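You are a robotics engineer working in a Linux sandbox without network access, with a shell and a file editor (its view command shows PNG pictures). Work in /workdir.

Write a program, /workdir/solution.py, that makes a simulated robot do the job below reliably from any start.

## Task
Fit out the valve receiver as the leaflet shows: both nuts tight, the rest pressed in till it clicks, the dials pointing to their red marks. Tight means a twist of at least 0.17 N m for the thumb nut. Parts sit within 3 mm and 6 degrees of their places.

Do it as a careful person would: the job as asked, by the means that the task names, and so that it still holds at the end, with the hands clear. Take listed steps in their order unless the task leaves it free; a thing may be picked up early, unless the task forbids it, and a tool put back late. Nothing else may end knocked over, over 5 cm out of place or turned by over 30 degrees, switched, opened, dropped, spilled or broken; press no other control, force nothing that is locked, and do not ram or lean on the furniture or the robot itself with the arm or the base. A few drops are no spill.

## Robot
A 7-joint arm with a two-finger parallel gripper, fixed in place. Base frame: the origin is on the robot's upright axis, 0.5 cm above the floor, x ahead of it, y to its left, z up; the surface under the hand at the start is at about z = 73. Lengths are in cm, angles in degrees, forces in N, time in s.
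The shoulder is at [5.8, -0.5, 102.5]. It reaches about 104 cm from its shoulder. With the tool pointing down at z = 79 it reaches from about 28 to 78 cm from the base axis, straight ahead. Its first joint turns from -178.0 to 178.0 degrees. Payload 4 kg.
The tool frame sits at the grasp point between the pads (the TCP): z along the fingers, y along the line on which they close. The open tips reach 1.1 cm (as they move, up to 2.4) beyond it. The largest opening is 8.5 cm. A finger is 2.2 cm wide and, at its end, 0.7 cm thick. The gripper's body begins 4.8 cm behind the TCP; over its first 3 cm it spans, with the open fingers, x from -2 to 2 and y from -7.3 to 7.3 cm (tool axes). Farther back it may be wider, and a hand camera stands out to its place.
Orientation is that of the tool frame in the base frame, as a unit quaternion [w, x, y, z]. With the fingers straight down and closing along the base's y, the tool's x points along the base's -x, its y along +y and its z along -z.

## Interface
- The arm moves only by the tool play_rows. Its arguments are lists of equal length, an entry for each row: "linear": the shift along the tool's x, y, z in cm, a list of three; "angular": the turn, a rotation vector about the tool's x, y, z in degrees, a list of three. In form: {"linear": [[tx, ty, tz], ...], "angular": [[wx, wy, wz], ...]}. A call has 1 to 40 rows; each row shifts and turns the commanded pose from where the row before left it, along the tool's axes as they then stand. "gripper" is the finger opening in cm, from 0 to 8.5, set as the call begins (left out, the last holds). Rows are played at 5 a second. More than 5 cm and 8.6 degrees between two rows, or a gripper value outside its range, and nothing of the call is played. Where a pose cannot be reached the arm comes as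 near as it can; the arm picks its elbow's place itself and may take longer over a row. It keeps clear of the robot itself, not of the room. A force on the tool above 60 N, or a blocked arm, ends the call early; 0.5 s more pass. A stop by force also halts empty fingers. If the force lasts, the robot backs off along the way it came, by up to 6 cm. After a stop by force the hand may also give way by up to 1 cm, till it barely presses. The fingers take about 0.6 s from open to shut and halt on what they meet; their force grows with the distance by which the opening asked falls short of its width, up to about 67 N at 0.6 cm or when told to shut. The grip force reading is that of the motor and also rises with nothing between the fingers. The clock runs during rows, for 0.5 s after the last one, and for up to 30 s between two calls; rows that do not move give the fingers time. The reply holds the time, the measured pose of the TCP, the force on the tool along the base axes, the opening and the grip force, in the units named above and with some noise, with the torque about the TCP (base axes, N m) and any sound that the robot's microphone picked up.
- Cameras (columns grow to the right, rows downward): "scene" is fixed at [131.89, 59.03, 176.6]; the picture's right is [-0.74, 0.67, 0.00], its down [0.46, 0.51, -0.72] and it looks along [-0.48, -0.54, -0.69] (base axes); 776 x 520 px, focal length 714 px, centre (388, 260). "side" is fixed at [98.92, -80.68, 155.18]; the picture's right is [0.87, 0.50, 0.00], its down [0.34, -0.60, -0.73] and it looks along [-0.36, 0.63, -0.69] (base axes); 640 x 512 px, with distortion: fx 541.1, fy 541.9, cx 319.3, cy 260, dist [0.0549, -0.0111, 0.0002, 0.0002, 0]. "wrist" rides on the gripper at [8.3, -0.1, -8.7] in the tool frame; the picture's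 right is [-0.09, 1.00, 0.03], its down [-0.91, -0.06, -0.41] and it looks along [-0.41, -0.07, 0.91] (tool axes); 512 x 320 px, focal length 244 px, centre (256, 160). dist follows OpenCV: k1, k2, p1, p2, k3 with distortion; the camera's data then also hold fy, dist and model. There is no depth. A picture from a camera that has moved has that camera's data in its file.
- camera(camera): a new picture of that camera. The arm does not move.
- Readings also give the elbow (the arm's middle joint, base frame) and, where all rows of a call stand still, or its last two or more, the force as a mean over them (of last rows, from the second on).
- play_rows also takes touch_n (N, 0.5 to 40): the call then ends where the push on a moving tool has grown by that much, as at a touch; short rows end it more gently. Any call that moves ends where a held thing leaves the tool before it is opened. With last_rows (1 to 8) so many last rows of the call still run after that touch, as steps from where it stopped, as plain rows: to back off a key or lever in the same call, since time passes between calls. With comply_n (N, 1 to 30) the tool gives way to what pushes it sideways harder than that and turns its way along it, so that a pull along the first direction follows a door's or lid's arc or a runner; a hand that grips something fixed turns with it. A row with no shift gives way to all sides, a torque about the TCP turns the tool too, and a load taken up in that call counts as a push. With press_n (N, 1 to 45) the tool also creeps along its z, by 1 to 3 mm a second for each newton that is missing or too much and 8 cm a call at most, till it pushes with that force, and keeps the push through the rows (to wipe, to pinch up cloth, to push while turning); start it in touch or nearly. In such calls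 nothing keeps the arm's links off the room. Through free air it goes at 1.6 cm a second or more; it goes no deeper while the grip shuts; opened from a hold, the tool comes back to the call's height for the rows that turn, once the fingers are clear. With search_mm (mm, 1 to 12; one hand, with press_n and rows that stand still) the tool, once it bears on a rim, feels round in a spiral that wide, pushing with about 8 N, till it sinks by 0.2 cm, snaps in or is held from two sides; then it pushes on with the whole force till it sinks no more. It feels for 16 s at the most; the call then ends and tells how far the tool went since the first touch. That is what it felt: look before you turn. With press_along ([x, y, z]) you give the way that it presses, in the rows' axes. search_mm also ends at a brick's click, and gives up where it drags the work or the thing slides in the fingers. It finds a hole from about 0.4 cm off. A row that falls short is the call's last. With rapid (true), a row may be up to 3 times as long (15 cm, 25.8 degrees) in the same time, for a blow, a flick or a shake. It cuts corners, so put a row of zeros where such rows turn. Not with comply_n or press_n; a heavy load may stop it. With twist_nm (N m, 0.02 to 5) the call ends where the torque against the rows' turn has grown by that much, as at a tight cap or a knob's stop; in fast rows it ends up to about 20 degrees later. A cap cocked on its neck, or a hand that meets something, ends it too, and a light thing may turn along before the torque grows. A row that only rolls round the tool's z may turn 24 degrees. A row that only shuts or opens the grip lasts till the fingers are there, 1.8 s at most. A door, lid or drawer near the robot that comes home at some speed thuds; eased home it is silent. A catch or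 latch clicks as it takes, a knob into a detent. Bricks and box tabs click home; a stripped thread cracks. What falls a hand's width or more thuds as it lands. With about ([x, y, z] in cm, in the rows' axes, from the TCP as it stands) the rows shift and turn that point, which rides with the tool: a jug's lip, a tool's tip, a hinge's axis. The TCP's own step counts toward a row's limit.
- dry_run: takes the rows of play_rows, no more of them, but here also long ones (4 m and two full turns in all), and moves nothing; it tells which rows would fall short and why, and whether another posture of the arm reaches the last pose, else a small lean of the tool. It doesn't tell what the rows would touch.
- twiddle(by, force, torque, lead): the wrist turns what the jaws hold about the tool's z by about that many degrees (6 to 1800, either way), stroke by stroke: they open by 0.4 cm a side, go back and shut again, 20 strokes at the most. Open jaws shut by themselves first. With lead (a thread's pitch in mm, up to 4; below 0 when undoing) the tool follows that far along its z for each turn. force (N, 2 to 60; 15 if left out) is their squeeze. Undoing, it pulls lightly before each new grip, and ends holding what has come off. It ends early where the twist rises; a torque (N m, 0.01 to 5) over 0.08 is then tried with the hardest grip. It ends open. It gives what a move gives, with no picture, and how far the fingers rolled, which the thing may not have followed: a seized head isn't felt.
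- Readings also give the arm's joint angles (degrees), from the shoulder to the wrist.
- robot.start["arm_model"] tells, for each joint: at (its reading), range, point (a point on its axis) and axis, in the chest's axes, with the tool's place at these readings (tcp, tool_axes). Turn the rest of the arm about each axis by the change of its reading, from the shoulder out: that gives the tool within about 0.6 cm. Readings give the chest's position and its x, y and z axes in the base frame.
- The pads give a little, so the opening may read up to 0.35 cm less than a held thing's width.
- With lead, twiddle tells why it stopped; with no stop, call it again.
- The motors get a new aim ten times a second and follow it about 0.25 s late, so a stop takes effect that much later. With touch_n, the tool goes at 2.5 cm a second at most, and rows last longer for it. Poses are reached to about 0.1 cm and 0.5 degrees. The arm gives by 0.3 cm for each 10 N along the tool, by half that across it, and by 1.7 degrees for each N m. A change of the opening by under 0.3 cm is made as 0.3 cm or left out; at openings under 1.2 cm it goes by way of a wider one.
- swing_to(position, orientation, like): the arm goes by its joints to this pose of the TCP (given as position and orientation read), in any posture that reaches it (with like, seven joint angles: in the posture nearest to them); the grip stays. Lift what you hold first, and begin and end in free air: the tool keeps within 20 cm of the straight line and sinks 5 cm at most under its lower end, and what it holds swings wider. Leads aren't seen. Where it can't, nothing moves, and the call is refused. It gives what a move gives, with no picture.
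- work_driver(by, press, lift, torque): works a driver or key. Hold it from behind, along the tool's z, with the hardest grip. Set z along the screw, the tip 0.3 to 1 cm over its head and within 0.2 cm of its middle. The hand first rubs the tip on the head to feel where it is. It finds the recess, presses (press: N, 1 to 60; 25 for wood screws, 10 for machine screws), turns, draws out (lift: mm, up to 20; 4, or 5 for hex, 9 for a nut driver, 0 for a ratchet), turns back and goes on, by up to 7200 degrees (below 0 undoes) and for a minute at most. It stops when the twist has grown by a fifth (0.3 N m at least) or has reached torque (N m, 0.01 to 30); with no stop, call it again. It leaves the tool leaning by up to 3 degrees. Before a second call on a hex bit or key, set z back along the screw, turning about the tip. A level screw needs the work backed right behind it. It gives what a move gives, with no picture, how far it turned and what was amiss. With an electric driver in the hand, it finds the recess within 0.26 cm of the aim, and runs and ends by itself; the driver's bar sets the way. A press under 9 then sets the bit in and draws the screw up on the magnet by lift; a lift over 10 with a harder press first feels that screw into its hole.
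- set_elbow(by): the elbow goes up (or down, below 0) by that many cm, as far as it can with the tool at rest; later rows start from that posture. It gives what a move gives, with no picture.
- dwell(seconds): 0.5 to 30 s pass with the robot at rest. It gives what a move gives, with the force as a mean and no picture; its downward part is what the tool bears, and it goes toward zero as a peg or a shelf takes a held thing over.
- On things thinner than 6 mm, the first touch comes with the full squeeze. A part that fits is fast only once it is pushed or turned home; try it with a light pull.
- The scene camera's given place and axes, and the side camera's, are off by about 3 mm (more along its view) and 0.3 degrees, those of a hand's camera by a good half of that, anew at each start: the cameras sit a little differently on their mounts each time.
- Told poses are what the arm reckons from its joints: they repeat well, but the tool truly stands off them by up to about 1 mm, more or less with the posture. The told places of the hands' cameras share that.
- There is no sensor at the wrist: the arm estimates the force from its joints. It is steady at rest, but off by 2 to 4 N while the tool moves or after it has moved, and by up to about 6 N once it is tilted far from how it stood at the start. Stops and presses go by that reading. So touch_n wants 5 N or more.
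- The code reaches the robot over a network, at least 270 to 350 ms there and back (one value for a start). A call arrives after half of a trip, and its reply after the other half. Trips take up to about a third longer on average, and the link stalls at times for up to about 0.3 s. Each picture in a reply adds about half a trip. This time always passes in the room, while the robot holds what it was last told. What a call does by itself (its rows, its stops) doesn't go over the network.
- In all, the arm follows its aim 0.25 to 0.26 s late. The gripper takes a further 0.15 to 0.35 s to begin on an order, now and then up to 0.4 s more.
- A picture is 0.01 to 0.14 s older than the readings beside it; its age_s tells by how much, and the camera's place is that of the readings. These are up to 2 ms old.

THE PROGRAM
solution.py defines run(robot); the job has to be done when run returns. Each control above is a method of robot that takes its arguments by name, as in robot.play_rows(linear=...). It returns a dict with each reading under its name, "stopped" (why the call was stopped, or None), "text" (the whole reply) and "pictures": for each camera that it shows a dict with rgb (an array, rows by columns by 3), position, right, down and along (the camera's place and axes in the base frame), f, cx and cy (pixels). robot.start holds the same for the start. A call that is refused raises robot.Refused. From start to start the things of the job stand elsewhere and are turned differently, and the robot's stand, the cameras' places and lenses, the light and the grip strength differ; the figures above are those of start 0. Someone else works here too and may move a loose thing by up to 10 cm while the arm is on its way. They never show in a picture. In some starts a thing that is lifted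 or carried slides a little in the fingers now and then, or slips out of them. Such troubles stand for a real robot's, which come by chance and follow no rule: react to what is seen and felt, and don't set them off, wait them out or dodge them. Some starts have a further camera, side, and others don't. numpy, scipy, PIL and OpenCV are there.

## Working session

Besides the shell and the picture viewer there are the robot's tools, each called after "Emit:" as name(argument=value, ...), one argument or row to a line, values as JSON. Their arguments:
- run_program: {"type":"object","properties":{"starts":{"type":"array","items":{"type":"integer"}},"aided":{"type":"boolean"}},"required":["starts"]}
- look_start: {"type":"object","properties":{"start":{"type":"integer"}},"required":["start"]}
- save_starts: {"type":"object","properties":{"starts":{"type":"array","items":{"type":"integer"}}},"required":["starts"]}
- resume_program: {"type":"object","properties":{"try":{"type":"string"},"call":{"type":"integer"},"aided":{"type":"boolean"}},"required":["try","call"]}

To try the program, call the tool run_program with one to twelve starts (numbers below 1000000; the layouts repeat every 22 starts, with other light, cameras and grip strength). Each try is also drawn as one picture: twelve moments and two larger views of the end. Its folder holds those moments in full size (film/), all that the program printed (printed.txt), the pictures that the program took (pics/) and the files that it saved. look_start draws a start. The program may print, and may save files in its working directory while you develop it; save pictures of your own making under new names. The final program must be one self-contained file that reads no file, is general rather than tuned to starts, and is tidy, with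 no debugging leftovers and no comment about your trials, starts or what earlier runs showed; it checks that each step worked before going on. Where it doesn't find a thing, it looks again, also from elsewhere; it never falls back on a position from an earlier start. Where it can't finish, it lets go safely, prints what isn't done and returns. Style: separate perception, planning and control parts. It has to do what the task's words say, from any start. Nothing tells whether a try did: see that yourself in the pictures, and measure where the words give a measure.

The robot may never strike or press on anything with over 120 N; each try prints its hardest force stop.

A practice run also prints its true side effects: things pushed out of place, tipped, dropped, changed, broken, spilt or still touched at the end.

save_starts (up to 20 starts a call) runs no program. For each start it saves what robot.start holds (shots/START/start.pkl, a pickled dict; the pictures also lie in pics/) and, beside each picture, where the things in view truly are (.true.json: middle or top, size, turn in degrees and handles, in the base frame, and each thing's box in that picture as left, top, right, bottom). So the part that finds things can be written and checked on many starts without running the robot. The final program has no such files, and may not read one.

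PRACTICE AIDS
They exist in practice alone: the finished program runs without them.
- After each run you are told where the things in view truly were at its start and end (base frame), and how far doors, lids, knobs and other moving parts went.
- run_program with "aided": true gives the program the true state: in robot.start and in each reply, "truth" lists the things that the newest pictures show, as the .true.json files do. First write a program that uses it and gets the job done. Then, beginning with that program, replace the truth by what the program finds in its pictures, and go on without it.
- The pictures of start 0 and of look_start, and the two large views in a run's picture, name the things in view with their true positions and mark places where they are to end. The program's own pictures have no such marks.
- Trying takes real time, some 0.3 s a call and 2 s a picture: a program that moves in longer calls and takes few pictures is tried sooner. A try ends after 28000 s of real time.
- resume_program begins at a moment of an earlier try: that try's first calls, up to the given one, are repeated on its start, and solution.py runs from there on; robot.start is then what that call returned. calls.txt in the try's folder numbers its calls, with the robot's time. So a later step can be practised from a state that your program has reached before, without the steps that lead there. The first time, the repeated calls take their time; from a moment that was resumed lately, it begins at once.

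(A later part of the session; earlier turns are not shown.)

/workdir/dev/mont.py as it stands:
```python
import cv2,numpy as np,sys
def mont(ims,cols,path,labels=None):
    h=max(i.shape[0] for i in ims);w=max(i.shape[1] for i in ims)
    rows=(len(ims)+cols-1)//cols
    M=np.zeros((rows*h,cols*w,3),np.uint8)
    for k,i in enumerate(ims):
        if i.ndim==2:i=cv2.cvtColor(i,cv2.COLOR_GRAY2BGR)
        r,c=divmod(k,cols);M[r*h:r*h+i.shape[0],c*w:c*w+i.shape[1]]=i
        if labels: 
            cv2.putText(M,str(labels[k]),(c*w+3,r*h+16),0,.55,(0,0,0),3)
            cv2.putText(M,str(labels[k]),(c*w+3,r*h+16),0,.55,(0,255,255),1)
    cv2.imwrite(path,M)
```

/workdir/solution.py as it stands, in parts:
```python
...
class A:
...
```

```bash
cd /workdir; ls runs runs/003_start0 runs/003_start0/*/ ; cat runs/003_start0/calls.txt | head -20; head -c 5500 runs/003_start0/printed.txt | tail -c 2500; grep -E "^(DRY|err|REAL|CAM)" runs/003_start0/printed.txt | cut -c1-200
```

```text
runs:
003_start0

runs/003_start0:
calls.txt
film
film.png
log.pkl
pics
printed.txt
solution.py

runs/003_start0/film/:
00_0s.png
01_5s.png
02_5s.png
03_11s.png
04_17s.png
05_25s.png
06_25s.png
07_31s.png
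08_36s.png
09_41s.png
10_41s.png
11_46s.png

runs/003_start0/pics/:
000_scene.json
000_scene.png
000_side.json
000_side.png
000_wrist.json
000_wrist.png
003_wrist.json
003_wrist.png
007_wrist.json
007_wrist.png
010_wrist.json
010_wrist.png
014_wrist.json
014_wrist.png
017_wrist.json
017_wrist.png
021_wrist.json
021_wrist.png
024_wrist.json
024_wrist.png
028_wrist.json
028_wrist.png
031_wrist.json
031_wrist.png
035_wrist.json
035_wrist.png
038_wrist.json
038_wrist.png
041_wrist.json
041_wrist.png
045_wrist.json
045_wrist.png
048_wrist.json
048_wrist.png
052_wrist.json
052_wrist.png
055_wrist.json
055_wrist.png
058_wrist.json
058_wrist.png
1 0.2 s dry_run
2 4.5 s play_rows
3 4.8 s camera
4 5.4 s dry_run
5 6.9 s play_rows
6 7.3 s camera
7 7.9 s dry_run
8 9.1 s play_rows
9 9.6 s camera
10 10.1 s dry_run
11 11.5 s play_rows
12 11.9 s camera
13 12.7 s dry_run
14 15.2 s play_rows
15 15.6 s camera
16 16.1 s dry_run
17 17.4 s play_rows
18 17.9 s camera
19 18.4 s dry_run
20 21.2 s play_rows
 the arm reaches the last pose) ['stopped', 'text', 'would fall short', 'truth', 'pictures']
REAL 4.727978706359863 time: 4.5
position: [68.54, -10.23, 99.09]
orientation: [-0.036, -0.043, 0.998, 0.018]
contact_force: [0.0, -1.7, 0.2]
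torque: [0.09, 0.08, 0.05]
grip_width: 8.52
grasp_force: 0.0
joint angles: [-20.7, 71.1, -105.3, 27.3, 91.8, 117.5, 175.6]
elbow: [42.61, -15.29, 116.7]
out of reach, approached as far as the arm can: row 10 (row 10: joint 6, 7 at its end (1 is at the shoulder); short by 1.0 cm and 0.0 degrees)
joints allow a turn about the tool's z of: [350.0, 0.0]
chest position: [0.0, 0.01, 102.49]
chest axes: [[1.0, 0.0, 0.0], [0.0, 1.0, 0.0], [0.0, 0.0, 1.0]] ['stopped', 'text', 'time', 'position', 'orientation', 'contact_force', 'torque', 'grip_width', 'grasp_force', 'joint angles', 'elbow', 'out of reach, approached as far as the arm can', "joints allow a turn about the tool's z of", 'chest position', 'chest axes', 'truth', 'pictures'] []
err [-0.7545354   0.68142875  0.17228326]
CAM 0.691899299621582 taken ['stopped', 'text', 'taken', 'truth', 'pictures']
DRY every row is in reach ['stopped', 'text', 'every row is in reach', 'truth', 'pictures']
REAL 2.293952465057373 time: 6.9
position: [68.14, -10.92, 87.47]
orientation: [-0.079, -0.038, 0.996, 0.02]
contact_force: [0.4, -0.9, 0.2]
torque: [0.03, 0.0, 0.15]
grip_width: 8.52
grasp_force: 0.0
joint angles: [-24.4, 79.0, -94.3, 35.1, 83.2, 110.0, 171.9]
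elbow: [43.01, -18.1, 111.1]
joints allow a turn about the tool's z of: [350.0, 0.0]
chest position: [0.0, 0.01, 102.49]
chest axes: [[1.0, 0.0, 0.0], [0.0, 1.0, 0.0], [0.0, 0.0, 1.0]] ['stopped', 'text', 'time', 'position', 'orientation', 'contact_force', 'torque', 'grip_width', 'grasp_force', 'joint angles', 'elbow', "joints allow a turn about the tool's z of", 'chest position', 'chest axes', 'truth', 'pictures'] []
err [ 0.0805533  -0.00857125 -0.02041597]
CAM 0.7456793785095215 taken ['stopped', 'text', 'taken', 'truth', 'pictures']
DRY would fall short: row 1, 2, 3 (row 1: joint 7 at its end (1 is at the shoulder); short by 2.1 cm and 0.0 degrees; no clear posture reaches the last pose from here; it does with the tool turned by [3.0, -30.0, -1.0] degrees about the base axes) ['stopped', 'text', 'would fall short', 'truth', 'pictures']
REAL 1.8169479370117188 time: 9.1
position: [69.31, -10.9, 87.53]
orientation: [-0.078, -0.038, 0.996, 0.02]
contact_force: [-0.7, -2.3, -0.2]
torque: [0.3, -0.06, 0.17]
grip_width: 8.52
grasp_force: DRY would fall short: row 10 (row 10: joint 6, 7 at its end (1 is at the shoulder); short by 1.0 cm and 0.0 degrees; another posture of the arm reaches the last pose) ['stopped', 'text', 'would fall s
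REAL 4.727978706359863 time: 4.5
err [-0.7545354   0.68142875  0.17228326]
CAM 0.691899299621582 taken ['stopped', 'text', 'taken', 'truth', 'pictures']
DRY every row is in reach ['stopped', 'text', 'every row is in reach', 'truth', 'pictures']
REAL 2.293952465057373 time: 6.9
err [ 0.0805533  -0.00857125 -0.02041597]
CAM 0.7456793785095215 taken ['stopped', 'text', 'taken', 'truth', 'pictures']
DRY would fall short: row 1, 2, 3 (row 1: joint 7 at its end (1 is at the shoulder); short by 2.1 cm and 0.0 degrees; no clear posture reaches the last pose from here; it does with the tool turned by 
REAL 1.8169479370117188 time: 9.1
err [-8.7494467   0.01142875  0.03958403]
CAM 0.7334120273590088 taken ['stopped', 'text', 'taken', 'truth', 'pictures']
DRY would fall short: row 2 (row 2: joint 7 at its end (1 is at the shoulder); short by 2.9 cm and 1.0 degrees; another posture of the arm reaches the last pose) ['stopped', 'text', 'would fall short'
REAL 1.9463868141174316 time: 11.5
err [-0.1645354  -0.02857125 -6.69771674]
CAM 0.8744113445281982 taken ['stopped', 'text', 'taken', 'truth', 'pictures']
DRY would fall short: row 4, 5, 6, 7, 8, 9 (row 4: joint 6, 7 at its end (1 is at the shoulder); short by 2.0 cm and 0.0 degrees; another posture of the arm reaches the last pose) ['stopped', 'text', 
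REAL 3.3645639419555664 time: 15.2
err [10.1854646  18.54142875 -1.11771674]
CAM 0.7117924690246582 taken ['stopped', 'text', 'taken', 'truth', 'pictures']
DRY would fall short: row 2, 3, 4, 5, 6 (row 2: joint 6, 7 at its end (1 is at the shoulder); short by 3.9 cm and 0.0 degrees; another posture of the arm reaches the last pose) ['stopped', 'text', 'wo
REAL 1.892381191253662 time: 17.4
err [10.18930345 15.51142875  5.20982423]
CAM 0.913330078125 taken ['stopped', 'text', 'taken', 'truth', 'pictures']
DRY would fall short: row 5 (row 5: joint 6, 7 at its end (1 is at the shoulder); short by 2.5 cm and 0.0 degrees; another posture of the arm reaches the last pose) ['stopped', 'text', 'would fall sho
REAL 3.097031354904175 time: 21.2
err [-1.3645354  -1.89857125 -1.08771674]
CAM 0.745720624923706 taken ['stopped', 'text', 'taken', 'truth', 'pictures']
DRY every row is in reach ['stopped', 'text', 'every row is in reach', 'truth', 'pictures']
REAL 3.297687530517578 time: 24.9
err [-0.04463612  0.08142875  0.00074637]
CAM 0.8712270259857178 taken ['stopped', 'text', 'taken', 'truth', 'pictures']
DRY would fall short: row 8 (row 8: joint 6, 7 at its end (1 is at the shoulder); short by 1.4 cm and 0.0 degrees; another posture of the arm reaches the last pose) ['stopped', 'text', 'would fall sho
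REAL 3.424185037612915 time: 28.5
err [-0.75443468  1.01142875 -0.72617984]
CAM 0.6392512321472168 taken ['stopped', 'text', 'taken', 'truth', 'pictures']
DRY would fall short: row 1, 2, 3, 4, 5, 6, 7, 8, 9, 10, 11, 12 (row 1: joint 6, 7 at its end (1 is at the shoulder); short by 0.7 cm and 6.0 degrees; another posture of the arm reaches the last pose)
REAL 1.6911516189575195 time: 30.5
err [ 7.72857125  6.42556532 -0.73617984]
CAM 0.7700209617614746 taken ['stopped', 'text', 'taken', 'truth', 'pictures']
DRY would fall short: row 1, 2, 3, 4, 5, 6, 7, 8, 9, 10, 11, 12, 13, 14, 15, 16, 17, 18, 19, 20, 21, 22, 23 (row 1: joint 6, 7 at its end (1 is at the shoulder); short by 0.5 cm and 7.0 degrees; anoth
REAL 1.7902631759643555 time: 32.5
err [14.5075099   3.07857125 -3.76742915]
CAM 0.6997368335723877 taken ['stopped', 'text', 'taken', 'truth', 'pictures']
DRY would fall short: row 1, 2, 3, 4, 5, 6, 7, 8, 9, 10, 11, 12, 13, 14, 15, 16, 17, 18, 19, 20, 21, 22, 23 (row 1: joint 6, 7 at its end (1 is at the shoulder); short by 0.7 cm and 6.0 degrees; anoth
REAL 1.9315991401672363 time: 34.6
err [21.30989805 -8.76142875 12.264959  ]
CAM 0.6930646896362305 taken ['stopped', 'text', 'taken', 'truth', 'pictures']
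DRY would fall short: row 1, 2, 3, 4, 5, 6, 7, 8, 9, 10, 11, 12, 13, 14, 15, 16, 17, 18, 19, 20, 21, 22, 23 (row 1: joint 6, 7 at its end (1 is at the shoulder); short by 0.8 cm and 6.0 degrees; anoth
REAL 1.920689582824707 time: 36.7
err [21.00989805  3.29857125 12.104959  ]
CAM 0.664473295211792 taken ['stopped', 'text', 'taken', 'truth', 'pictures']
DRY would fall short: row 1, 2, 3, 4, 5, 6, 7, 8, 9, 10, 11, 12, 13, 14, 15, 16, 17, 18, 19, 20, 21, 22 (row 1: joint 6, 7 at its end (1 is at the shoulder); short by 1.0 cm and 7.0 degrees; another p
REAL 1.7850079536437988 time: 38.8
err [20.84989805 13.25857125 12.004959  ]
CAM 0.6344449520111084 taken ['stopped', 'text', 'taken', 'truth', 'pictures']
DRY would fall short: row 1, 2, 3, 4, 5, 6, 7, 8, 9, 10, 11, 12, 13, 14, 15, 16, 17, 18, 19, 20, 21, 22 (row 1: joint 6, 7 at its end (1 is at the shoulder); short by 1.2 cm and 7.0 degrees; another p
REAL 1.8142204284667969 time: 40.8
err [27.60989805 13.19857125  1.994959  ]
CAM 0.753798246383667 taken ['stopped', 'text', 'taken', 'truth', 'pictures']
DRY would fall short: row 1, 2, 3, 4, 5, 6, 7, 8, 9, 10, 11, 12, 13, 14, 15, 16, 17, 18, 19, 20, 21, 22 (row 1: joint 6, 7 at its end (1 is at the shoulder); short by 1.0 cm and 7.0 degrees; another p
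REAL 1.8230435848236084 time: 43.0
err [27.37989805  3.23857125  1.904959  ]
CAM 0.7504010200500488 taken ['stopped', 'text', 'taken', 'truth', 'pictures']
DRY would fall short: row 1, 2, 3, 4, 5, 6, 7, 8, 9, 10, 11, 12, 13, 14, 15, 16, 17, 18, 19, 20, 21, 22 (row 1: joint 6, 7 at its end (1 is at the shoulder); short by 0.9 cm and 7.0 degrees; another p
REAL 1.9345135688781738 time: 45.1
err [27.03989805 -8.63142875  1.784959  ]
CAM 0.6533386707305908 taken ['stopped', 'text', 'taken', 'truth', 'pictures']
```

View /workdir/runs/003_start0/film.png

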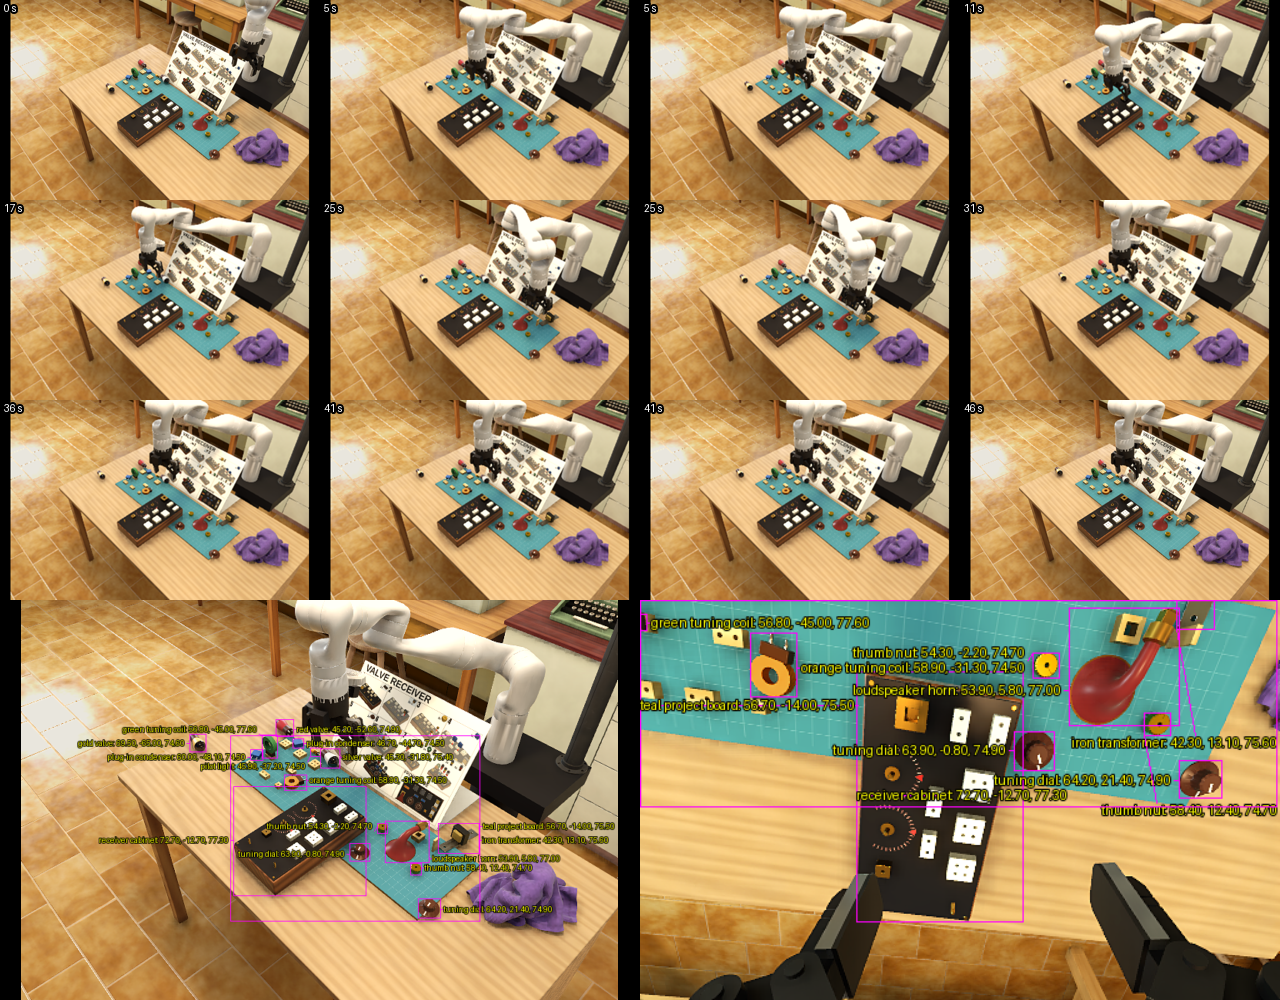

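```bash
cd /workdir; cat > /tmp/a.py <<'E'
import pickle,os,numpy as np,json
np.set_printoptions(precision=2,suppress=True,linewidth=200)
from scipy.spatial.transform import Rotation as Rot
S=sorted(int(s) for s in os.listdir('shots'))
for s in S:
    d=pickle.load(open(f'shots/{s}/start.pkl','rb'))
    q=d['orientation'];R=Rot.from_quat(q[1:]+q[:1]).as_matrix();c=d['pictures']['wrist']
    print(s,d['position'],d['joint angles'],d['chest position'],list(d['pictures']),R.T@(c['position']-d['position']),R.T@c['along'],c['f'],c['rgb'].shape[:2],c.get('dist'),d['pictures']['scene'].get('dist'),d['pictures']['scene']['f'])
    m=d['arm_model']
    if s in(0,5):
        P=np.array(m['point']);A=np.array(m['axis']);t=np.array(m['tcp']);T=np.array(m['tool_axes']).T
        for i in range(6,-1,-1):
            r=Rot.from_rotvec(-np.radians(m['at'][i])*A[i]).as_matrix()
            P[i+1:]=(P[i+1:]-P[i])@r.T+P[i];A[i+1:]=A[i+1:]@r.T;t=r@(t-P[i])+P[i];T=r@T
        print(P,A,t,T,m['range'])
E
python3 /tmp/a.py; grep -E "==|cabinet|leaflet" tmp/all.txt | tr -d '\n' | sed 's/==/\n/g'
```

```text
0 [43.69, 14.2, 107.52] [-22.3, 23.5, -63.8, 85.1, 21.2, 84.5, 138.5] [0.0, 0.01, 102.49] ['scene', 'wrist', 'side'] [ 8.28 -0.08 -8.7 ] [-0.41 -0.07  0.91] 244.2 (320, 512) None None 714.3
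[[  6.     0.   -12.84]
 [  6.    -0.54  -0.  ]
 [  6.    -1.18  21.04]
 [  6.01  -0.54  42.07]
 [  6.01   0.1   62.91]
 [  6.01   0.12  73.5 ]
 [  6.     0.14  90.25]] [[ 0.  0.  1.]
 [ 0.  1.  0.]
 [-0.  0. -1.]
 [ 0.  1. -0.]
 [ 0. -0. -1.]
 [ 0.  1. -0.]
 [ 0. -0. -1.]] [  5.99   0.14 104.45] [[-1.  0. -0.]
 [-0. -1.  0.]
 [-0.  0.  1.]] [[-175.0, 175.0], [-126.0, 126.0], [-175.0, 175.0], [2.0, 145.0], [-175.0, 175.0], [-117.0, 117.0], [-175.0, 175.0]]
1 [43.41, 32.79, 105.04] [41.0, 26.2, -0.1, 71.6, 0.1, 82.2, 138.8] [0.01, -0.0, 102.49] ['scene', 'wrist', 'side'] [ 7.43  0.5  -8.44] [-0.39 -0.04  0.92] 254.8 (320, 512) None None 714.3
2 [36.43, -33.22, 104.79] [-47.5, 19.8, 0.3, 81.9, -0.2, 78.3, -132.2] [0.01, -0.01, 102.47] ['scene', 'wrist', 'side'] [ 7.48  0.39 -8.52] [-0.42  0.07  0.9 ] 253.5 (320, 512) None None 714.3
3 [41.07, -20.71, 108.72] [-0.1, 14.6, 40.7, 85.0, -9.5, 83.9, -139.1] [-0.01, -0.01, 102.47] ['scene', 'wrist', 'side'] [ 7.9  -0.25 -8.63] [-0.43  0.06  0.9 ] 235.3 (320, 512) None None 585.9
4 [43.7, 14.25, 103.41] [-17.3, 21.6, -53.2, 91.3, 17.7, 76.0, 141.7] [-0.01, 0.01, 102.47] ['scene', 'wrist', 'side'] [ 7.54  0.23 -8.29] [-0.37 -0.02  0.93] 229.4 (320, 512) None None 714.3
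5 [20.3, -43.24, 104.77] [-70.0, 20.4, 2.7, 80.9, -1.0, 78.7, -107.2] [0.0, -0.01, 102.47] ['scene', 'wrist', 'side'] [ 8.28  0.35 -8.64] [-0.5  -0.02  0.87] 268.4 (320, 512) None None 617.5
[[  6.     0.   -12.84]
 [  5.99  -0.54  -0.  ]
 [  6.    -1.17  21.03]
 [  6.    -0.53  42.08]
 [  6.     0.1   62.92]
 [  6.     0.11  73.52]
 [  6.01   0.13  90.26]] [[ 0.  0.  1.]
 [ 0.  1.  0.]
 [ 0. -0. -1.]
 [-0.  1.  0.]
 [-0.  0. -1.]
 [ 0.  1.  0.]
 [-0.  0. -1.]] [  6.02   0.14 104.47] [[-1.  0.  0.]
 [-0. -1. -0.]
 [ 0. -0.  1.]] [[-175.0, 175.0], [-126.0, 126.0], [-175.0, 175.0], [2.0, 145.0], [-175.0, 175.0], [-117.0, 117.0], [-175.0, 175.0]]
6 [44.84, -3.21, 111.34] [51.3, 33.2, 99.1, 84.4, -33.5, 99.6, -136.7] [0.01, -0.0, 102.49] ['scene', 'wrist', 'side'] [ 7.92  0.33 -8.04] [-0.43 -0.06  0.9 ] 264.7 (320, 512) None None 479.2
8 [48.93, -23.61, 105.01] [-8.2, 27.1, 34.6, 74.1, -15.1, 83.4, -138.5] [-0.01, -0.01, 102.48] ['scene', 'wrist', 'side'] [ 7.78 -0.35 -8.6 ] [-0.35  0.    0.94] 250.0 (320, 512) None None 540.7
10 [53.55, -5.8, 103.33] [14.3, 25.9, 34.0, 79.0, -14.4, 79.4, -160.3] [-0.01, -0.01, 102.48] ['scene', 'wrist', 'side'] [ 7.77 -0.25 -8.16] [-0.51  0.02  0.86] 224.2 (320, 512) None None 714.3
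11 [45.4, -7.3, 106.6] [8.1, 12.8, 24.2, 89.0, -5.4, 79.3, -163.5] [0.01, -0.0, 102.47] ['scene', 'wrist', 'side'] [ 7.93  0.14 -8.23] [-0.47  0.06  0.88] 235.2 (320, 512) None None 714.3
12 [40.91, 21.08, 109.35] [6.9, 15.7, -32.6, 82.0, 8.4, 84.6, 140.8] [0.0, 0.01, 102.47] ['scene', 'wrist', 'side'] [ 8.03 -0.13 -8.43] [-0.37  0.03  0.93] 234.2 (320, 512) None None 574.7
13 [31.6, 37.44, 102.84] [55.6, 20.8, 0.2, 84.0, -0.1, 75.1, 124.7] [0.02, 0.01, 102.47] ['scene', 'wrist', 'side'] [ 7.59  0.06 -8.41] [-0.4   0.04  0.91] 228.6 (320, 512) None None 714.3
14 [27.77, 37.94, 109.38] [61.2, 17.0, 1.8, 77.3, -0.6, 85.6, 120.5] [0.01, 0.01, 102.48] ['scene', 'wrist', 'side'] [ 7.65 -0.05 -8.57] [-0.37  0.06  0.93] 270.1 (320, 512) None None 511.7
15 [45.62, -6.13, 106.56] [-140.0, -41.6, -81.3, 87.0, -41.5, 97.9, -125.3] [-0.01, 0.01, 102.49] ['scene', 'wrist', 'side'] [ 7.55 -0.32 -8.58] [-0.35  0.06  0.93] 237.5 (320, 512) None None 523.8
16 [34.44, -30.55, 107.41] [-47.0, 14.6, 0.3, 84.2, -0.1, 81.1, -132.7] [-0.01, -0.0, 102.48] ['scene', 'wrist', 'side'] [ 7.71  0.06 -8.09] [-0.49 -0.02  0.87] 262.7 (320, 512) None None 611.8
17 [42.38, -27.31, 107.93] [-20.6, 20.2, 24.7, 76.9, -8.4, 84.6, -135.3] [-0.01, 0.0, 102.48] ['scene', 'wrist', 'side'] [ 8.19 -0.62 -8.28] [-0.35 -0.01  0.94] 227.9 (320, 512) None None 691.1
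18 [47.61, 26.28, 101.04] [21.9, 27.6, -16.6, 78.1, 7.9, 75.2, 141.3] [-0.02, -0.0, 102.49] ['scene', 'wrist', 'side'] [ 7.62  0.07 -8.51] [-0.37 -0.    0.93] 242.6 (320, 512) None None 615.2
19 [45.43, 7.06, 107.45] [-33.8, 23.6, -64.9, 85.6, 21.3, 84.4, 148.6] [0.0, 0.01, 102.48] ['scene', 'wrist', 'side'] [ 8.05  0.43 -8.53] [-0.38 -0.01  0.92] 225.4 (320, 512) None None 714.3
20 [45.94, -2.3, 108.72] [124.4, -43.3, 78.2, 86.7, 43.0, 100.4, 139.1] [-0.0, -0.01, 102.48] ['scene', 'wrist', 'side'] [ 8.13 -0.27 -8.29] [-0.45  0.02  0.89] 266.2 (320, 512) None None 649.9
22 [54.2, 3.89, 101.68] [-25.4, 34.5, -53.1, 78.1, 27.3, 80.7, 153.0] [-0.0, 0.01, 102.5] ['scene', 'wrist', 'side'] [ 8.09  0.08 -8.56] [-0.41  0.06  0.91] 258.9 (320, 512) None None 688.4
23 [43.94, -13.48, 108.88] [-1.1, 12.5, 24.0, 85.1, -5.1, 83.4, -154.7] [0.01, -0.0, 102.47] ['scene', 'wrist', 'side'] [ 7.76  0.44 -8.05] [-0.41  0.01  0.91] 273.7 (320, 512) None None 714.3
29 [19.0, 41.87, 106.5] [72.1, 17.8, -0.7, 81.6, 0.2, 80.7, 107.2] [0.0, 0.02, 102.47] ['scene', 'wrist', 'side'] [ 8.2  -0.12 -8.52] [-0.44 -0.05  0.9 ] 227.4 (320, 512) None None 668.4
31 [28.09, 36.9, 108.79] [65.6, 16.0, 9.4, 79.9, -2.7, 84.2, 123.7] [-0.02, -0.0, 102.48] ['scene', 'wrist', 'side'] [ 7.49 -0.43 -8.01] [-0.5  -0.02  0.86] 263.2 (320, 512) None None 714.3

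 0   receiver cabinet [72.7, -12.7, 77.3] [29.6, 15.8, 7.3] -1.0 2
 1   receiver cabinet [60.9, 4.2, 78.5] [28.3, 15.1, 7.0] 83.0 0   receiver leaflet [35.8, 6.1, 87.6] [42.0, 19.3, 26.5] 83.0 0
 2   receiver cabinet [70.9, -8.2, 77.6] [29.4, 15.7, 7.2] -14.0 2   receiver leaflet [33.1, -8.4, 86.7] [42.0, 19.3, 26.5] 90.0 0
 3   receiver cabinet [67.5, -9.5, 77.8] [28.9, 15.4, 7.1] 43.0 0   receiver leaflet [35.8, -10.1, 86.7] [42.0, 19.3, 26.5] 95.0 0
 4   receiver cabinet [62.6, 41.1, 78.6] [27.9, 14.9, 6.9] -174.0 2   receiver leaflet [34.1, 20.4, 87.7] [42.0, 19.3, 26.5] 129.0 0
 5   receiver cabinet [61.6, -32.4, 77.9] [28.0, 14.9, 6.9] 15.0 0   receiver leaflet [32.2, -27.9, 86.9] [42.0, 19.3, 26.5] 84.0 0
 6   receiver cabinet [45.2, 47.0, 78.2] [27.8, 14.8, 6.9] 136.0 0
 8   receiver cabinet [67.6, 12.3, 78.6] [29.6, 15.8, 7.3] 88.0 0   receiver leaflet [42.1, 11.5, 87.4] [42.0, 19.3, 26.5] 91.0 0
 10   receiver cabinet [60.3, -6.0, 78.5] [28.7, 15.3, 7.1] 93.0 0   receiver leaflet [34.4, -8.9, 87.4] [42.0, 19.3, 26.5] 96.0 0
 11   receiver cabinet [67.4, -3.0, 77.7] [29.9, 15.9, 7.4] -12.0 0   receiver leaflet [35.4, -0.6, 86.5] [42.0, 19.3, 26.5] 86.0 0
 12   receiver cabinet [60.5, 3.4, 77.8] [27.8, 14.8, 6.9] 1.0 0   receiver leaflet [35.0, 1.4, 86.9] [42.0, 19.3, 26.5] 91.0 0
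 13   receiver cabinet [48.9, 47.8, 77.4] [28.6, 15.2, 7.0] 39.0 0   receiver leaflet [33.2, 25.5, 86.4] [42.0, 19.3, 26.5] 139.0 0
 14   receiver cabinet [52.0, 36.8, 78.0] [27.8, 14.8, 6.9] -131.0 0
 15   receiver cabinet [61.1, 28.8, 78.1] [27.8, 14.8, 6.9] 21.0 0   receiver leaflet [41.1, 11.9, 87.2] [42.0, 19.3, 26.5] 130.0 0
 16   receiver cabinet [72.1, -13.6, 76.9] [27.8, 14.8, 6.9] 163.0 2   receiver leaflet [35.9, -11.7, 86.1] [42.0, 19.3, 26.5] 86.0 0
 17   receiver cabinet [65.2, -23.4, 78.6] [27.8, 14.8, 6.8] -173.0 3   receiver leaflet [31.8, -18.2, 87.7] [42.0, 19.3, 26.5] 85.0 0
 18   receiver cabinet [65.4, -6.9, 78.4] [29.7, 15.8, 7.3] 154.0 0
 19   receiver cabinet [67.5, -7.3, 78.7] [29.1, 15.5, 7.2] -87.0 0   receiver leaflet [35.6, -8.2, 87.6] [42.0, 19.3, 26.5] 90.0 0
 20   receiver cabinet [77.8, 4.1, 77.1] [28.7, 15.3, 7.1] 114.0 2   receiver leaflet [36.5, 11.1, 86.4] [42.0, 19.3, 26.5] 90.0 0
 22   receiver cabinet [72.7, -12.7, 77.3] [29.6, 15.8, 7.3] -1.0 2   receiver leaflet [34.2, -14.1, 86.3] [42.0, 19.3, 26.5] 90.0 0
 23   receiver cabinet [60.9, 4.2, 78.5] [28.3, 15.1, 7.0] 83.0 0   receiver leaflet [35.8, 6.1, 87.6] [42.0, 19.3, 26.5] 83.0 0
 29   receiver cabinet [49.6, 18.9, 78.3] [29.0, 15.5, 7.2] 39.0 3
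 31   receiver cabinet [58.2, 42.6, 77.3] [29.1, 15.5, 7.2] 31.0 0   receiver leaflet [36.1, 20.6, 86.2] [42.0, 19.3, 26.5] 128.0 0
```

```bash
cd /workdir; cat > dev/kin0.py <<'E'
import numpy as np, pickle, time, os
from scipy.spatial.transform import Rotation as Rot
np.set_printoptions(precision=2,suppress=True,linewidth=200)
PTS=np.array([[6,0,-12.84],[6,-.54,0],[6,-1.18,21.04],[6,-.54,42.07],[6,.1,62.91],[6,.12,73.51],[6,.14,90.25]])+[0,0,102.48]
AXS=np.array([[0,0,1],[0,1,0],[0,0,-1],[0,1,0],[0,0,-1],[0,1,0],[0,0,-1.]])
TCP=np.array([6,.14,104.46+102.48]);T0=np.diag([-1.,-1,1])
LO=np.array([-175,-126,-175,2,-175,-117,-175.]);HI=np.array([175,126,175,145,175,117,175.])
def rv(v): return Rot.from_rotvec(v).as_matrix()
def fk(q):
    R=np.eye(3);t=np.zeros(3);P=[];A=[]
    for i in range(7):
        p=R@PTS[i]+t;P.append(p);A.append(R@AXS[i])
        R=R@rv(np.radians(q[i])*AXS[i]);t=p-R@PTS[i]
    return R@TCP+t,R@T0,np.array(P),np.array(A)
def ik(p,R,flip=False):
    w=p-R[:,2]*30.95-[6,0,102.48];d=np.linalg.norm(w);a,b=42.07,31.44
    if d>73.45: return None
    q1=np.arctan2(w[1],w[0]);q4=np.arccos((d*d-a*a-b*b)/(2*a*b))
    q2=np.arctan2(np.hypot(w[0],w[1]),w[2])-np.arctan2(b*np.sin(q4),a+b*np.cos(q4))
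    M=(rv([0,0,q1])@rv([0,q2+q4,0])).T@R@T0
    e=Rot.from_matrix(M).as_euler('ZYZ')
    if flip:e=np.array([e[0]+np.pi,-e[1],e[2]+np.pi])
    q=np.degrees([q1,q2,0,q4,-e[0],e[1],-e[2]]);return (q+180)%360-180
def pose(r):
    q=r['orientation'];return np.array(r['position'],float),Rot.from_quat([q[1],q[2],q[3],q[0]]).as_matrix()
def quat(R):
    q=Rot.from_matrix(R).as_quat();return [float(q[3]),*map(float,q[:3])]
class A:
    def __init__(s,robot):
        s.r=robot;s.last=robot.start;s.p,s.R=pose(s.last)
        c=robot.start['pictures'].get('wrist') or robot.camera(camera='wrist')['pictures']['wrist']
        s.cp=s.R.T@(c['position']-s.p);s.cR=s.R.T@np.c_[c['right'],c['down'],c['along']]
        s.log=[]
    def show(s,r,tag):
        s.last=r;s.p,s.R=pose(r)
        ex={k:v for k,v in r.items() if k not in('text','time','position','orientation','contact_force','torque','grip_width','grasp_force','joint angles','elbow','chest position','chest axes','truth','pictures',"joints allow a turn about the tool's z of") and v is not None}
        print(tag,r['time'],r['position'],'F',r['contact_force'],'T',r['torque'],'g',r['grip_width'],r['grasp_force'],'q',r['joint angles'],ex)
    def go(s,p,R,step=4,**k):
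        p=np.array(p,float)
        v=Rot.from_matrix(s.R.T@R).as_rotvec()
        n=int(max(np.linalg.norm(p-s.p)/step,np.degrees(np.linalg.norm(v))/8))+1
        L=[];W=[];Rc=s.R
        for i in range(n):
            L.append((Rc.T@(p-s.p)/n).tolist());W.append(np.degrees(v/n).tolist());Rc=Rc@rv(v/n)
        r=s.r.play_rows(linear=L,angular=W,**k);s.show(r,'go');return r
    def swing(s,p,R):
        q=ik(p,R)
        if q is None: print('unreach',p);return False
        try:r=s.r.swing_to(position=list(map(float,p)),orientation=quat(R),like=q.tolist())
        except s.r.Refused as e: print('REF',e,q);return False
        s.show(r,'swing');print('   want',q,s.p-p,np.degrees(Rot.from_matrix(s.R.T@R).magnitude()));return True
    def view(s,tgt,d,az,el):
        az,el=np.radians([az,el])
        al=np.array([np.cos(az)*np.cos(el),np.sin(az)*np.cos(el),-np.sin(el)])
        ri=np.array([-np.sin(az),np.cos(az),0])
        C=np.c_[ri,np.cross(al,ri),al]
        u,_,v=np.linalg.svd(C@s.cR.T);R=u@v
        return np.array(tgt)-al*d-R@s.cp,R
    def pic(s,name,cam='wrist'):
        r=s.r.camera(camera=cam);s.log.append((name,r['pictures'][cam],r.get('truth'),s.p,s.R,s.last['grip_width']));return r
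    def look(s,tgt,d,az,el,name):
        if s.swing(*s.view(tgt,d,az,el)): s.pic(name)
    def save(s): pickle.dump(s.log,open('log.pkl','wb'))
E
cat dev/kin0.py > solution.py; cat >> solution.py <<'E'
def run(robot):
    a=A(robot)
    D=np.diag([1.,-1,-1])
    a.swing(np.array([55,-5,108.]),D)
    print(a.last['text'])
    for p in ([55,-5,98],[65,-5,98],[65,-25,98],[55,-45,98],[55,-45,90],[55,-45,98],[55,20,98],[55,-5,108]):
        a.go(p,D)
    for i in range(3): a.show(robot.play_rows(linear=[[0,0,0]]*10,angular=[[0,0,0]]*10),'still')
    a.look([66,-12,80],30,180,85,'cab')
    a.look([64,-12,80],16,180,80,'cab')
    a.look([73,-12,80],17,180,90,'cab')
    a.look([82,-12,80],17,180,100,'cab')
    a.look([66,-12,80],30,180,85,'cab')
    a.look([55,-42,75],30,150,70,'parts')
    a.look([50,-42,75],20,150,70,'parts')
    a.look([60,-38,75],20,150,70,'parts')
    a.look([55,-42,75],30,150,70,'parts')
    a.look([55,10,75],30,180,70,'parts')
    a.look([50,10,75],20,180,70,'parts')
    a.look([62,18,75],16,180,70,'parts')
    a.look([55,10,75],30,180,70,'parts')
    a.look([38,-14,87],35,180,45,'leaf')
    for p in ([41,0,79],[41,-14,79],[41,-26,79],[33,-26,90],[33,-14,90],[33,0,90]):
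        a.look(p,19,180,50,'leaf')
    a.save()
E
```

```text
(no output)
```

Emit:
run_program(
  starts=[0],
  aided=true,
)

```text
start 0: the program ran to its end; ended at 90 s after 52 calls; force stops 0; side effects: none; picture: runs/004_start0/film.png
truly, at the start (base frame, cm): receiver cabinet middle [72.7, -12.7, 77.3], turned -1.0 degrees; iron transformer middle [42.3, 13.1, 75.6], turned 83.0 degrees; red valve middle [45.2, -52.6, 74.9], turned -170.0 degrees; gold valve middle [73.3, -47.4, 74.6], turned -169.0 degrees; silver valve middle [45.3, -31.8, 75.4], turned 172.0 degrees; green tuning coil middle [56.8, -45.0, 77.6], turned 90.0 degrees; orange tuning coil middle [58.9, -31.3, 74.5], turned 77.0 degrees; plug-in condenser middle [60.0, -48.1, 74.5], turned -62.0 degrees; plug-in condenser middle [46.7, -44.7, 74.5], turned 156.0 degrees; tuning dial middle [63.9, -0.8, 74.9], turned -63.0 degrees; tuning dial middle [64.2, 21.4, 74.9], turned -78.0 degrees; pilot light middle [45.9, -37.2, 74.5], turned 14.0 degrees; thumb nut middle [54.3, -2.2, 74.7], turned 46.0 degrees; thumb nut middle [58.4, 12.4, 74.7], turned 175.0 degrees; loudspeaker horn middle [53.9, 5.8, 77.0], turned 79.0 degrees; purple t-shirt middle [46.3, 34.7, 76.4], its own corners (two of the hem, then the upper outer ends) [[53.8, 35.0, 73.2], [47.1, 34.6, 73.1], [42.5, 44.1, 73.1], [52.7, 26.6, 73.1]], the middle of its top edge [36.5, 36.8, 73.3], 21% lying open
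truly, at the end (base frame, cm): receiver cabinet middle [72.7, -12.7, 77.3], turned -1.0 degrees; iron transformer middle [42.3, 13.1, 75.6], turned 83.0 degrees; red valve middle [45.2, -52.6, 74.9], turned -170.0 degrees; gold valve middle [69.0, -67.2, 74.6], turned -168.0 degrees; silver valve middle [45.3, -31.8, 75.4], turned 172.0 degrees; green tuning coil middle [56.8, -45.0, 77.6], turned 90.0 degrees; orange tuning coil middle [58.9, -31.3, 74.5], turned 77.0 degrees; plug-in condenser middle [60.0, -48.1, 74.5], turned -62.0 degrees; plug-in condenser middle [46.7, -44.7, 74.5], turned 156.0 degrees; tuning dial middle [63.9, -0.8, 74.9], turned -63.0 degrees; tuning dial middle [64.2, 21.4, 74.9], turned -78.0 degrees; pilot light middle [45.9, -37.2, 74.5], turned 14.0 degrees; thumb nut middle [54.3, -2.2, 74.7], turned 46.0 degrees; thumb nut middle [58.4, 12.4, 74.7], turned 175.0 degrees; loudspeaker horn middle [53.9, 5.8, 77.0], turned 79.0 degrees; receiver leaflet middle [34.2, -14.1, 86.3], turned 90.0 degrees
92] F [0.4, -3.5, -0.1] T [0.28, -0.02, 0.34] g 8.52 0.1 q [10.6, 31.4, -1.0, 84.3, 3.8, 60.3, -8.3] {}
   want [11.4  31.5   0.   84.11  3.16 60.51 -7.96] [-0.02  0.06  0.  ] 0.1826408407550672
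swing 64.4 [49.28, 8.93, 84.56] F [1.1, -1.3, 0.2] T [0.19, 0.13, 0.08] g 8.52 0.2 q [13.1, 30.1, -0.5, 108.2, 5.1, 37.8, -12.5] {}
   want [ 13.66  30.24   0.   108.03   4.71  38.01 -12.38] [-0.01  0.02  0.04] 0.2367817319117258
swing 67.0 [59.9, 16.87, 80.71] F [-1.2, -2.2, 0.3] T [0.08, -0.15, 0.13] g 8.52 0.0 q [19.1, 46.2, 0.1, 83.5, 4.3, 46.9, -17.0] {}
   want [ 19.19  46.16   0.    83.39   4.45  47.03 -17.23] [-0.02 -0.04 -0.05] 0.08172750116841232
swing 69.5 [57.67, 8.89, 93.93] F [0.6, -1.1, -0.7] T [-0.01, 0.07, 0.11] g 8.52 0.1 q [10.6, 31.4, -1.0, 84.4, 3.6, 60.2, -8.1] {}
   want [11.4  31.5   0.   84.11  3.16 60.51 -7.96] [-0.04 -0.02  0.01] 0.24603792453690024
swing 73.6 [51.95, -15.07, 106.51] F [0.2, -0.2, -0.3] T [-0.16, 0.11, 0.22] g 8.52 0.0 q [-13.8, 40.0, 0.4, 48.6, 7.0, 110.7, 20.8] {}
   want [-13.88  40.2    0.    48.2    7.2  111.07  20.63] [-0.03  0.02 -0.03] 0.17666676009860816
swing 77.7 [42.96, -1.08, 87.43] F [1.2, -3.0, 0.6] T [0.39, 0.15, 0.14] g 8.52 0.1 q [-0.9, 31.7, -0.9, 100.5, 2.6, 63.6, 3.7] {}
   want [ -0.07  31.51   0.   100.72   2.17  63.4    4.06] [0.02 0.01 0.  ] 0.24597960644433453
swing 80.1 [42.93, -15.1, 87.4] F [-0.1, -0.3, 0.0] T [-0.14, 0.12, 0.09] g 8.52 0.1 q [-17.1, 33.9, 0.6, 96.2, 6.7, 64.7, 19.0] {}
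   want [-17.25  33.72   0.    96.39   7.11  64.45  18.59] [-0.01 -0.01 -0.03] 0.24597960644433453
swing 82.5 [42.92, -27.09, 87.39] F [-0.7, 0.0, -0.5] T [-0.04, 0.07, 0.27] g 8.52 0.1 q [-29.5, 38.9, 1.1, 86.0, 9.5, 67.9, 31.0] {}
   want [-29.92  38.94   0.    85.95  10.13  68.09  30.29] [-0.02 -0.   -0.04] 0.09877470356160026
swing 84.9 [34.93, -27.02, 98.45] F [0.4, -1.3, -1.6] T [0.14, 0.15, 0.16] g 8.52 0.0 q [-33.9, 23.3, 1.7, 90.8, 10.1, 77.6, 37.5] {}
   want [-34.96  23.5    0.    90.61  10.7   77.91  36.84] [-0.01  0.07  0.02] 0.22202637920847643
swing 87.2 [34.99, -15.05, 98.49] F [1.0, -2.0, 0.7] T [0.23, 0.08, 0.17] g 8.52 0.0 q [-20.3, 16.4, 0.5, 101.2, 7.5, 76.3, 23.4] {}
   want [-20.66  16.55   0.   101.11   7.46  76.45  23.24] [0.05 0.04 0.06] 0.22735446060969938
swing 89.7 [34.88, -1.07, 98.41] F [-0.1, -2.8, -0.5] T [0.36, 0.11, 0.09] g 8.52 0.1 q [-0.6, 13.3, -0.6, 105.7, 2.3, 76.6, 4.4] {}
   want [ -0.08  13.39   0.   105.5    1.99  76.73   4.59] [-0.06  0.02 -0.02] 0.22735446060969938
```

```bash
cd /workdir; head -40 runs/004_start0/printed.txt | cut -c1-220; cat > /tmp/a.py <<'E'
import sys;sys.path.insert(0,'dev')
from mont import *
import pickle
L=pickle.load(open('runs/004_start0/log.pkl','rb'))
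for n in('cab','parts','leaf'):
    mont([cv2.resize(l[1]['rgb'][::-1,::-1,::-1] if n!='leaf' else l[1]['rgb'][...,::-1],None,fx=1.75,fy=1.75,interpolation=cv2.INTER_CUBIC) for l in L if l[0]==n][-6:],2,f'tmp/{n}.png')
print(L[1][2])
E
python3 /tmp/a.py
```

```text
swing 7.5 [54.96, -5.03, 108.03] F [-1.0, -0.2, -0.8] T [-0.19, -0.03, 0.17] g 8.52 0.0 q [-7.1, 25.3, -1.8, 67.6, 0.6, 87.3, 5.6] {}
   want [-5.83 25.12  0.   67.84  0.   87.04  5.83] [-0.04 -0.03  0.03] 0.19847820387380002
time: 7.5
position: [54.96, -5.03, 108.03]
orientation: [-0.001, 1.0, 0.001, -0.001]
contact_force: [-1.0, -0.2, -0.8]
torque: [-0.19, -0.03, 0.17]
grip_width: 8.52
grasp_force: 0.0
joint angles: [-7.1, 25.3, -1.8, 67.6, 0.6, 87.3, 5.6]
elbow: [23.71, -2.79, 140.5]
chest position: [0.0, 0.01, 102.49]
chest axes: [[1.0, 0.0, 0.0], [0.0, 1.0, 0.0], [0.0, 0.0, 1.0]]
go 9.1 [55.05, -5.02, 97.93] F [0.1, -3.0, 0.7] T [0.33, 0.04, 0.31] g 8.52 0.0 q [-7.0, 28.1, -1.8, 81.9, 1.1, 70.0, 5.1] {}
go 10.7 [65.03, -5.01, 98.05] F [-2.2, -2.2, -0.2] T [0.25, -0.18, 0.12] g 8.52 0.1 q [-5.6, 42.0, -1.1, 56.7, 0.5, 81.2, 4.3] {}
go 12.9 [65.08, -25.04, 98.06] F [-0.3, -2.6, -0.1] T [0.33, 0.08, 0.29] g 8.52 0.0 q [-23.1, 51.1, -0.2, 38.8, 0.3, 90.2, 23.0] {}
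go 15.1 [54.97, -44.96, 97.95] F [-1.0, -1.6, -0.7] T [0.15, -0.21, 0.24] g 8.52 0.2 q [-42.8, 57.0, -0.2, 26.6, 0.0, 96.5, 42.8] {}
go 16.3 [55.07, -45.09, 90.08] F [-0.5, -2.3, -0.3] T [0.34, -0.01, 0.18] g 8.52 0.1 q [-42.7, 57.5, -0.2, 40.0, 0.3, 82.5, 42.6] {}
go 17.9 [54.96, -44.98, 97.98] F [-1.3, -2.3, -0.2] T [0.43, -0.14, 0.09] g 8.52 0.1 q [-42.9, 56.5, -0.2, 27.6, -0.1, 95.6, 42.8] {}
go 22.2 [54.92, 20.02, 97.84] F [-1.1, -2.8, -0.6] T [0.32, -0.24, 0.06] g 8.52 0.0 q [19.1, 33.2, -5.4, 73.6, 3.2, 73.6, -24.7] {}
go 24.7 [55.02, -5.09, 107.94] F [0.0, -1.2, -0.4] T [0.13, -0.07, 0.07] g 8.52 0.2 q [-7.3, 25.2, -2.0, 67.8, 0.7, 87.0, 5.5] {}
still 27.5 [55.01, -5.1, 107.94] F [0.0, -1.1, -0.6] T [0.11, -0.11, 0.12] g 8.52 0.1 q [-7.3, 25.2, -2.0, 67.8, 0.8, 87.0, 5.5] {'mean force': [-0.03, -1.1, -0.58]}
still 30.5 [55.01, -5.1, 107.94] F [0.0, -1.1, -0.6] T [0.12, -0.1, 0.11] g 8.52 0.1 q [-7.3, 25.2, -2.0, 67.8, 0.8, 87.0, 5.5] {'mean force': [-0.02, -1.09, -0.63]}
still 33.4 [55.01, -5.1, 107.94] F [0.0, -1.1, -0.6] T [0.12, -0.09, 0.12] g 8.52 0.1 q [-7.3, 25.2, -2.0, 67.8, 0.8, 87.0, 5.5] {'mean force': [-0.02, -1.11, -0.63]}
swing 36.3 [63.69, -13.09, 99.0] F [0.0, -1.3, 0.6] T [0.19, 0.0, 0.1] g 8.52 0.1 q [-15.1, 27.8, -1.0, 83.7, -3.2, 49.1, 20.4] {}
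   want [-14.25  27.92   0.    83.54  -3.72  49.32  20.84] [-0.03 -0.    0.03] 0.2797724982282074
swing 38.9 [60.9, -13.07, 85.31] F [0.4, -1.1, 1.3] T [0.21, 0.05, 0.16] g 8.52 0.1 q [-14.8, 36.7, -0.6, 95.2, -2.3, 33.4, 20.7] {}
   want [-14.31  36.88   0.    94.67  -2.96  34.06  21.28] [-0.05  0.02 -0.  ] 0.34043832382353495
swing 40.9 [69.11, -13.04, 85.61] F [-1.4, -1.9, -0.3] T [0.22, -0.19, 0.31] g 8.52 0.1 q [-13.8, 41.4, -0.6, 88.6, -6.7, 26.2, 23.2] {}
   want [-13.47  41.17   0.    88.98  -8.38  25.89  24.79] [ 0.04  0.05 -0.09] 0.37925844045734575
swing 43.0 [77.12, -13.1, 84.91] F [-1.0, -2.6, 0.2] T [0.22, -0.14, 0.44] g 8.52 0.0 q [-12.7, 47.7, 0.2, 82.6, -18.7, 16.8, 33.4] {}
   want [-12.66  47.61   0.    82.81 -18.88  16.34  33.59] [-0.02 -0.01 -0.02] 0.3041580392478611
swing 46.4 [63.69, -13.06, 99.07] F [0.4, -2.8, -0.3] T [0.37, -0.07, 0.18] g 8.52 0.1 q [-14.7, 27.7, -0.3, 83.9, -3.9, 48.9, 21.1] {}
   want [-14.25  27.92   0.    83.54  -3.72  49.32  20.84] [-0.03  0.03  0.1 ] 0.47346352020904664
swing 49.8 [56.8, -44.28, 93.89] F [0.1, -2.0, 0.0] T [0.24, 0.15, 0.08] g 8.52 0.1 q [-40.6, 53.0, 0.5, 42.7, 0.5, 79.7, 16.0] {}
   want [-40.59  52.98   0.    42.59   1.1   79.77  15.34] [ 0.    0.02 -0.03] 0.3123744461720967
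swing 52.9 [48.81, -42.62, 84.61] F [0.4, -2.3, -0.7] T [0.25, -0.02, 0.28] g 8.52 0.2 q [-44.6, 46.7, 0.1, 73.6, 0.7, 54.8, 19.1] {}
   want [-44.44  46.89   0.    73.43   0.93  54.97  18.83] [-0.03 -0.03  0.09] 0.28242617356105654
swing 55.1 [58.8, -38.57, 84.43] F [0.2, -1.6, 0.5] T [0.15, -0.12, 0.22] g 8.52 0.0 q [-35.0, 53.7, 1.4, 58.9, 0.4, 62.8, 10.3] {}
   want [-35.43  53.72   0.    58.74   1.68  63.     9.63] [-0.04  0.02 -0.09] 0.23024625631672693
[{'name': 'receiver cabinet', 'centre': [72.7, -12.7, 77.3], 'size': [29.6, 15.8, 7.3], 'yaw': -1.0, 'tilt': 2, 'foot_top_z': [73.0, 81.5]}, {'name': 'iron transformer', 'centre': [42.3, 13.1, 75.6], 'size': [4.1, 12.2, 4.1], 'yaw': 83.0, 'tilt': 5, 'foot_top_z': [73.0, 78.3]}, {'name': 'red valve', 'centre': [45.2, -52.6, 74.9], 'size': [3.6, 3.6, 8.4], 'yaw': -170.0, 'tilt': 94, 'foot_top_z': [72.5, 77.3]}, {'name': 'gold valve', 'centre': [70.0, -62.4, 74.6], 'size': [3.6, 3.6, 8.4], 'yaw': -169.0, 'tilt': 85, 'foot_top_z': [72.2, 77.1]}, {'name': 'silver valve', 'centre': [45.3, -31.8, 75.4], 'size': [3.6, 3.6, 8.4], 'yaw': 172.0, 'tilt': 83, 'foot_top_z': [72.4, 78.4]}, {'name': 'green tuning coil', 'centre': [56.8, -45.0, 77.6], 'size': [5.3, 1.5, 7.3], 'yaw': 90.0, 'tilt': 0, 'foot_top_z': [74.0, 81.2]}, {'name': 'orange tuning coil', 'centre': [58.9, -31.3, 74.5], 'size': [4.1, 1.5, 6.1], 'yaw': 77.0, 'tilt': 91, 'foot_top_z': [73.7, 75.3]}, {'name': 'plug-in condenser', 'centre': [60.0, -48.1, 74.5], 'size': [2.8, 1.4, 3.6], 'yaw': -62.0, 'tilt': 90, 'foot_top_z': [73.8, 75.2]}, {'name': 'plug-in condenser', 'centre': [46.7, -44.7, 74.5], 'size': [2.8, 1.4, 3.6], 'yaw': 156.0, 'tilt': 90, 'foot_top_z': [73.8, 75.2]}, {'name': 'tuning dial', 'centre': [63.9, -0.8, 74.9], 'size': [4.8, 4.6, 2.2], 'yaw': -63.0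, 'tilt': 0, 'foot_top_z': [73.8, 76.0]}, {'name': 'tuning dial', 'centre': [64.2, 21.4, 74.9], 'size': [4.8, 4.6, 2.2], 'yaw': -78.0, 'tilt': 0, 'foot_top_z': [73.8, 76.0]}, {'name': 'pilot light', 'centre': [45.9, -37.2, 74.5], 'size': [1.6, 1.6, 3.7], 'yaw': 14.0, 'tilt': 87, 'foot_top_z': [73.5, 75.5]}, {'name': 'thumb nut', 'centre': [54.3, -2.2, 74.7], 'size': [2.5, 2.5, 1.8], 'yaw': 46.0, 'tilt': 0, 'foot_top_z': [73.8, 75.6]}, {'name': 'thumb nut', 'centre': [58.4, 12.4, 74.7], 'size': [2.5, 2.5, 1.8], 'yaw': 175.0, 'tilt': 0, 'foot_top_z': [73.8, 75.6]}, {'name': 'loudspeaker horn', 'centre': [53.9, 5.8, 77.0], 'size': [7.5, 6.5, 11.2], 'yaw': 79.0, 'tilt': 90, 'foot_top_z': [73.8, 80.3]}, {'name': 'teal project board', 'centre': [56.7, -14.0, 75.5], 'size': [71.0, 23.3, 4.9], 'yaw': 90.0, 'tilt': 0, 'foot_top_z': [73.0, 77.9]}]
```

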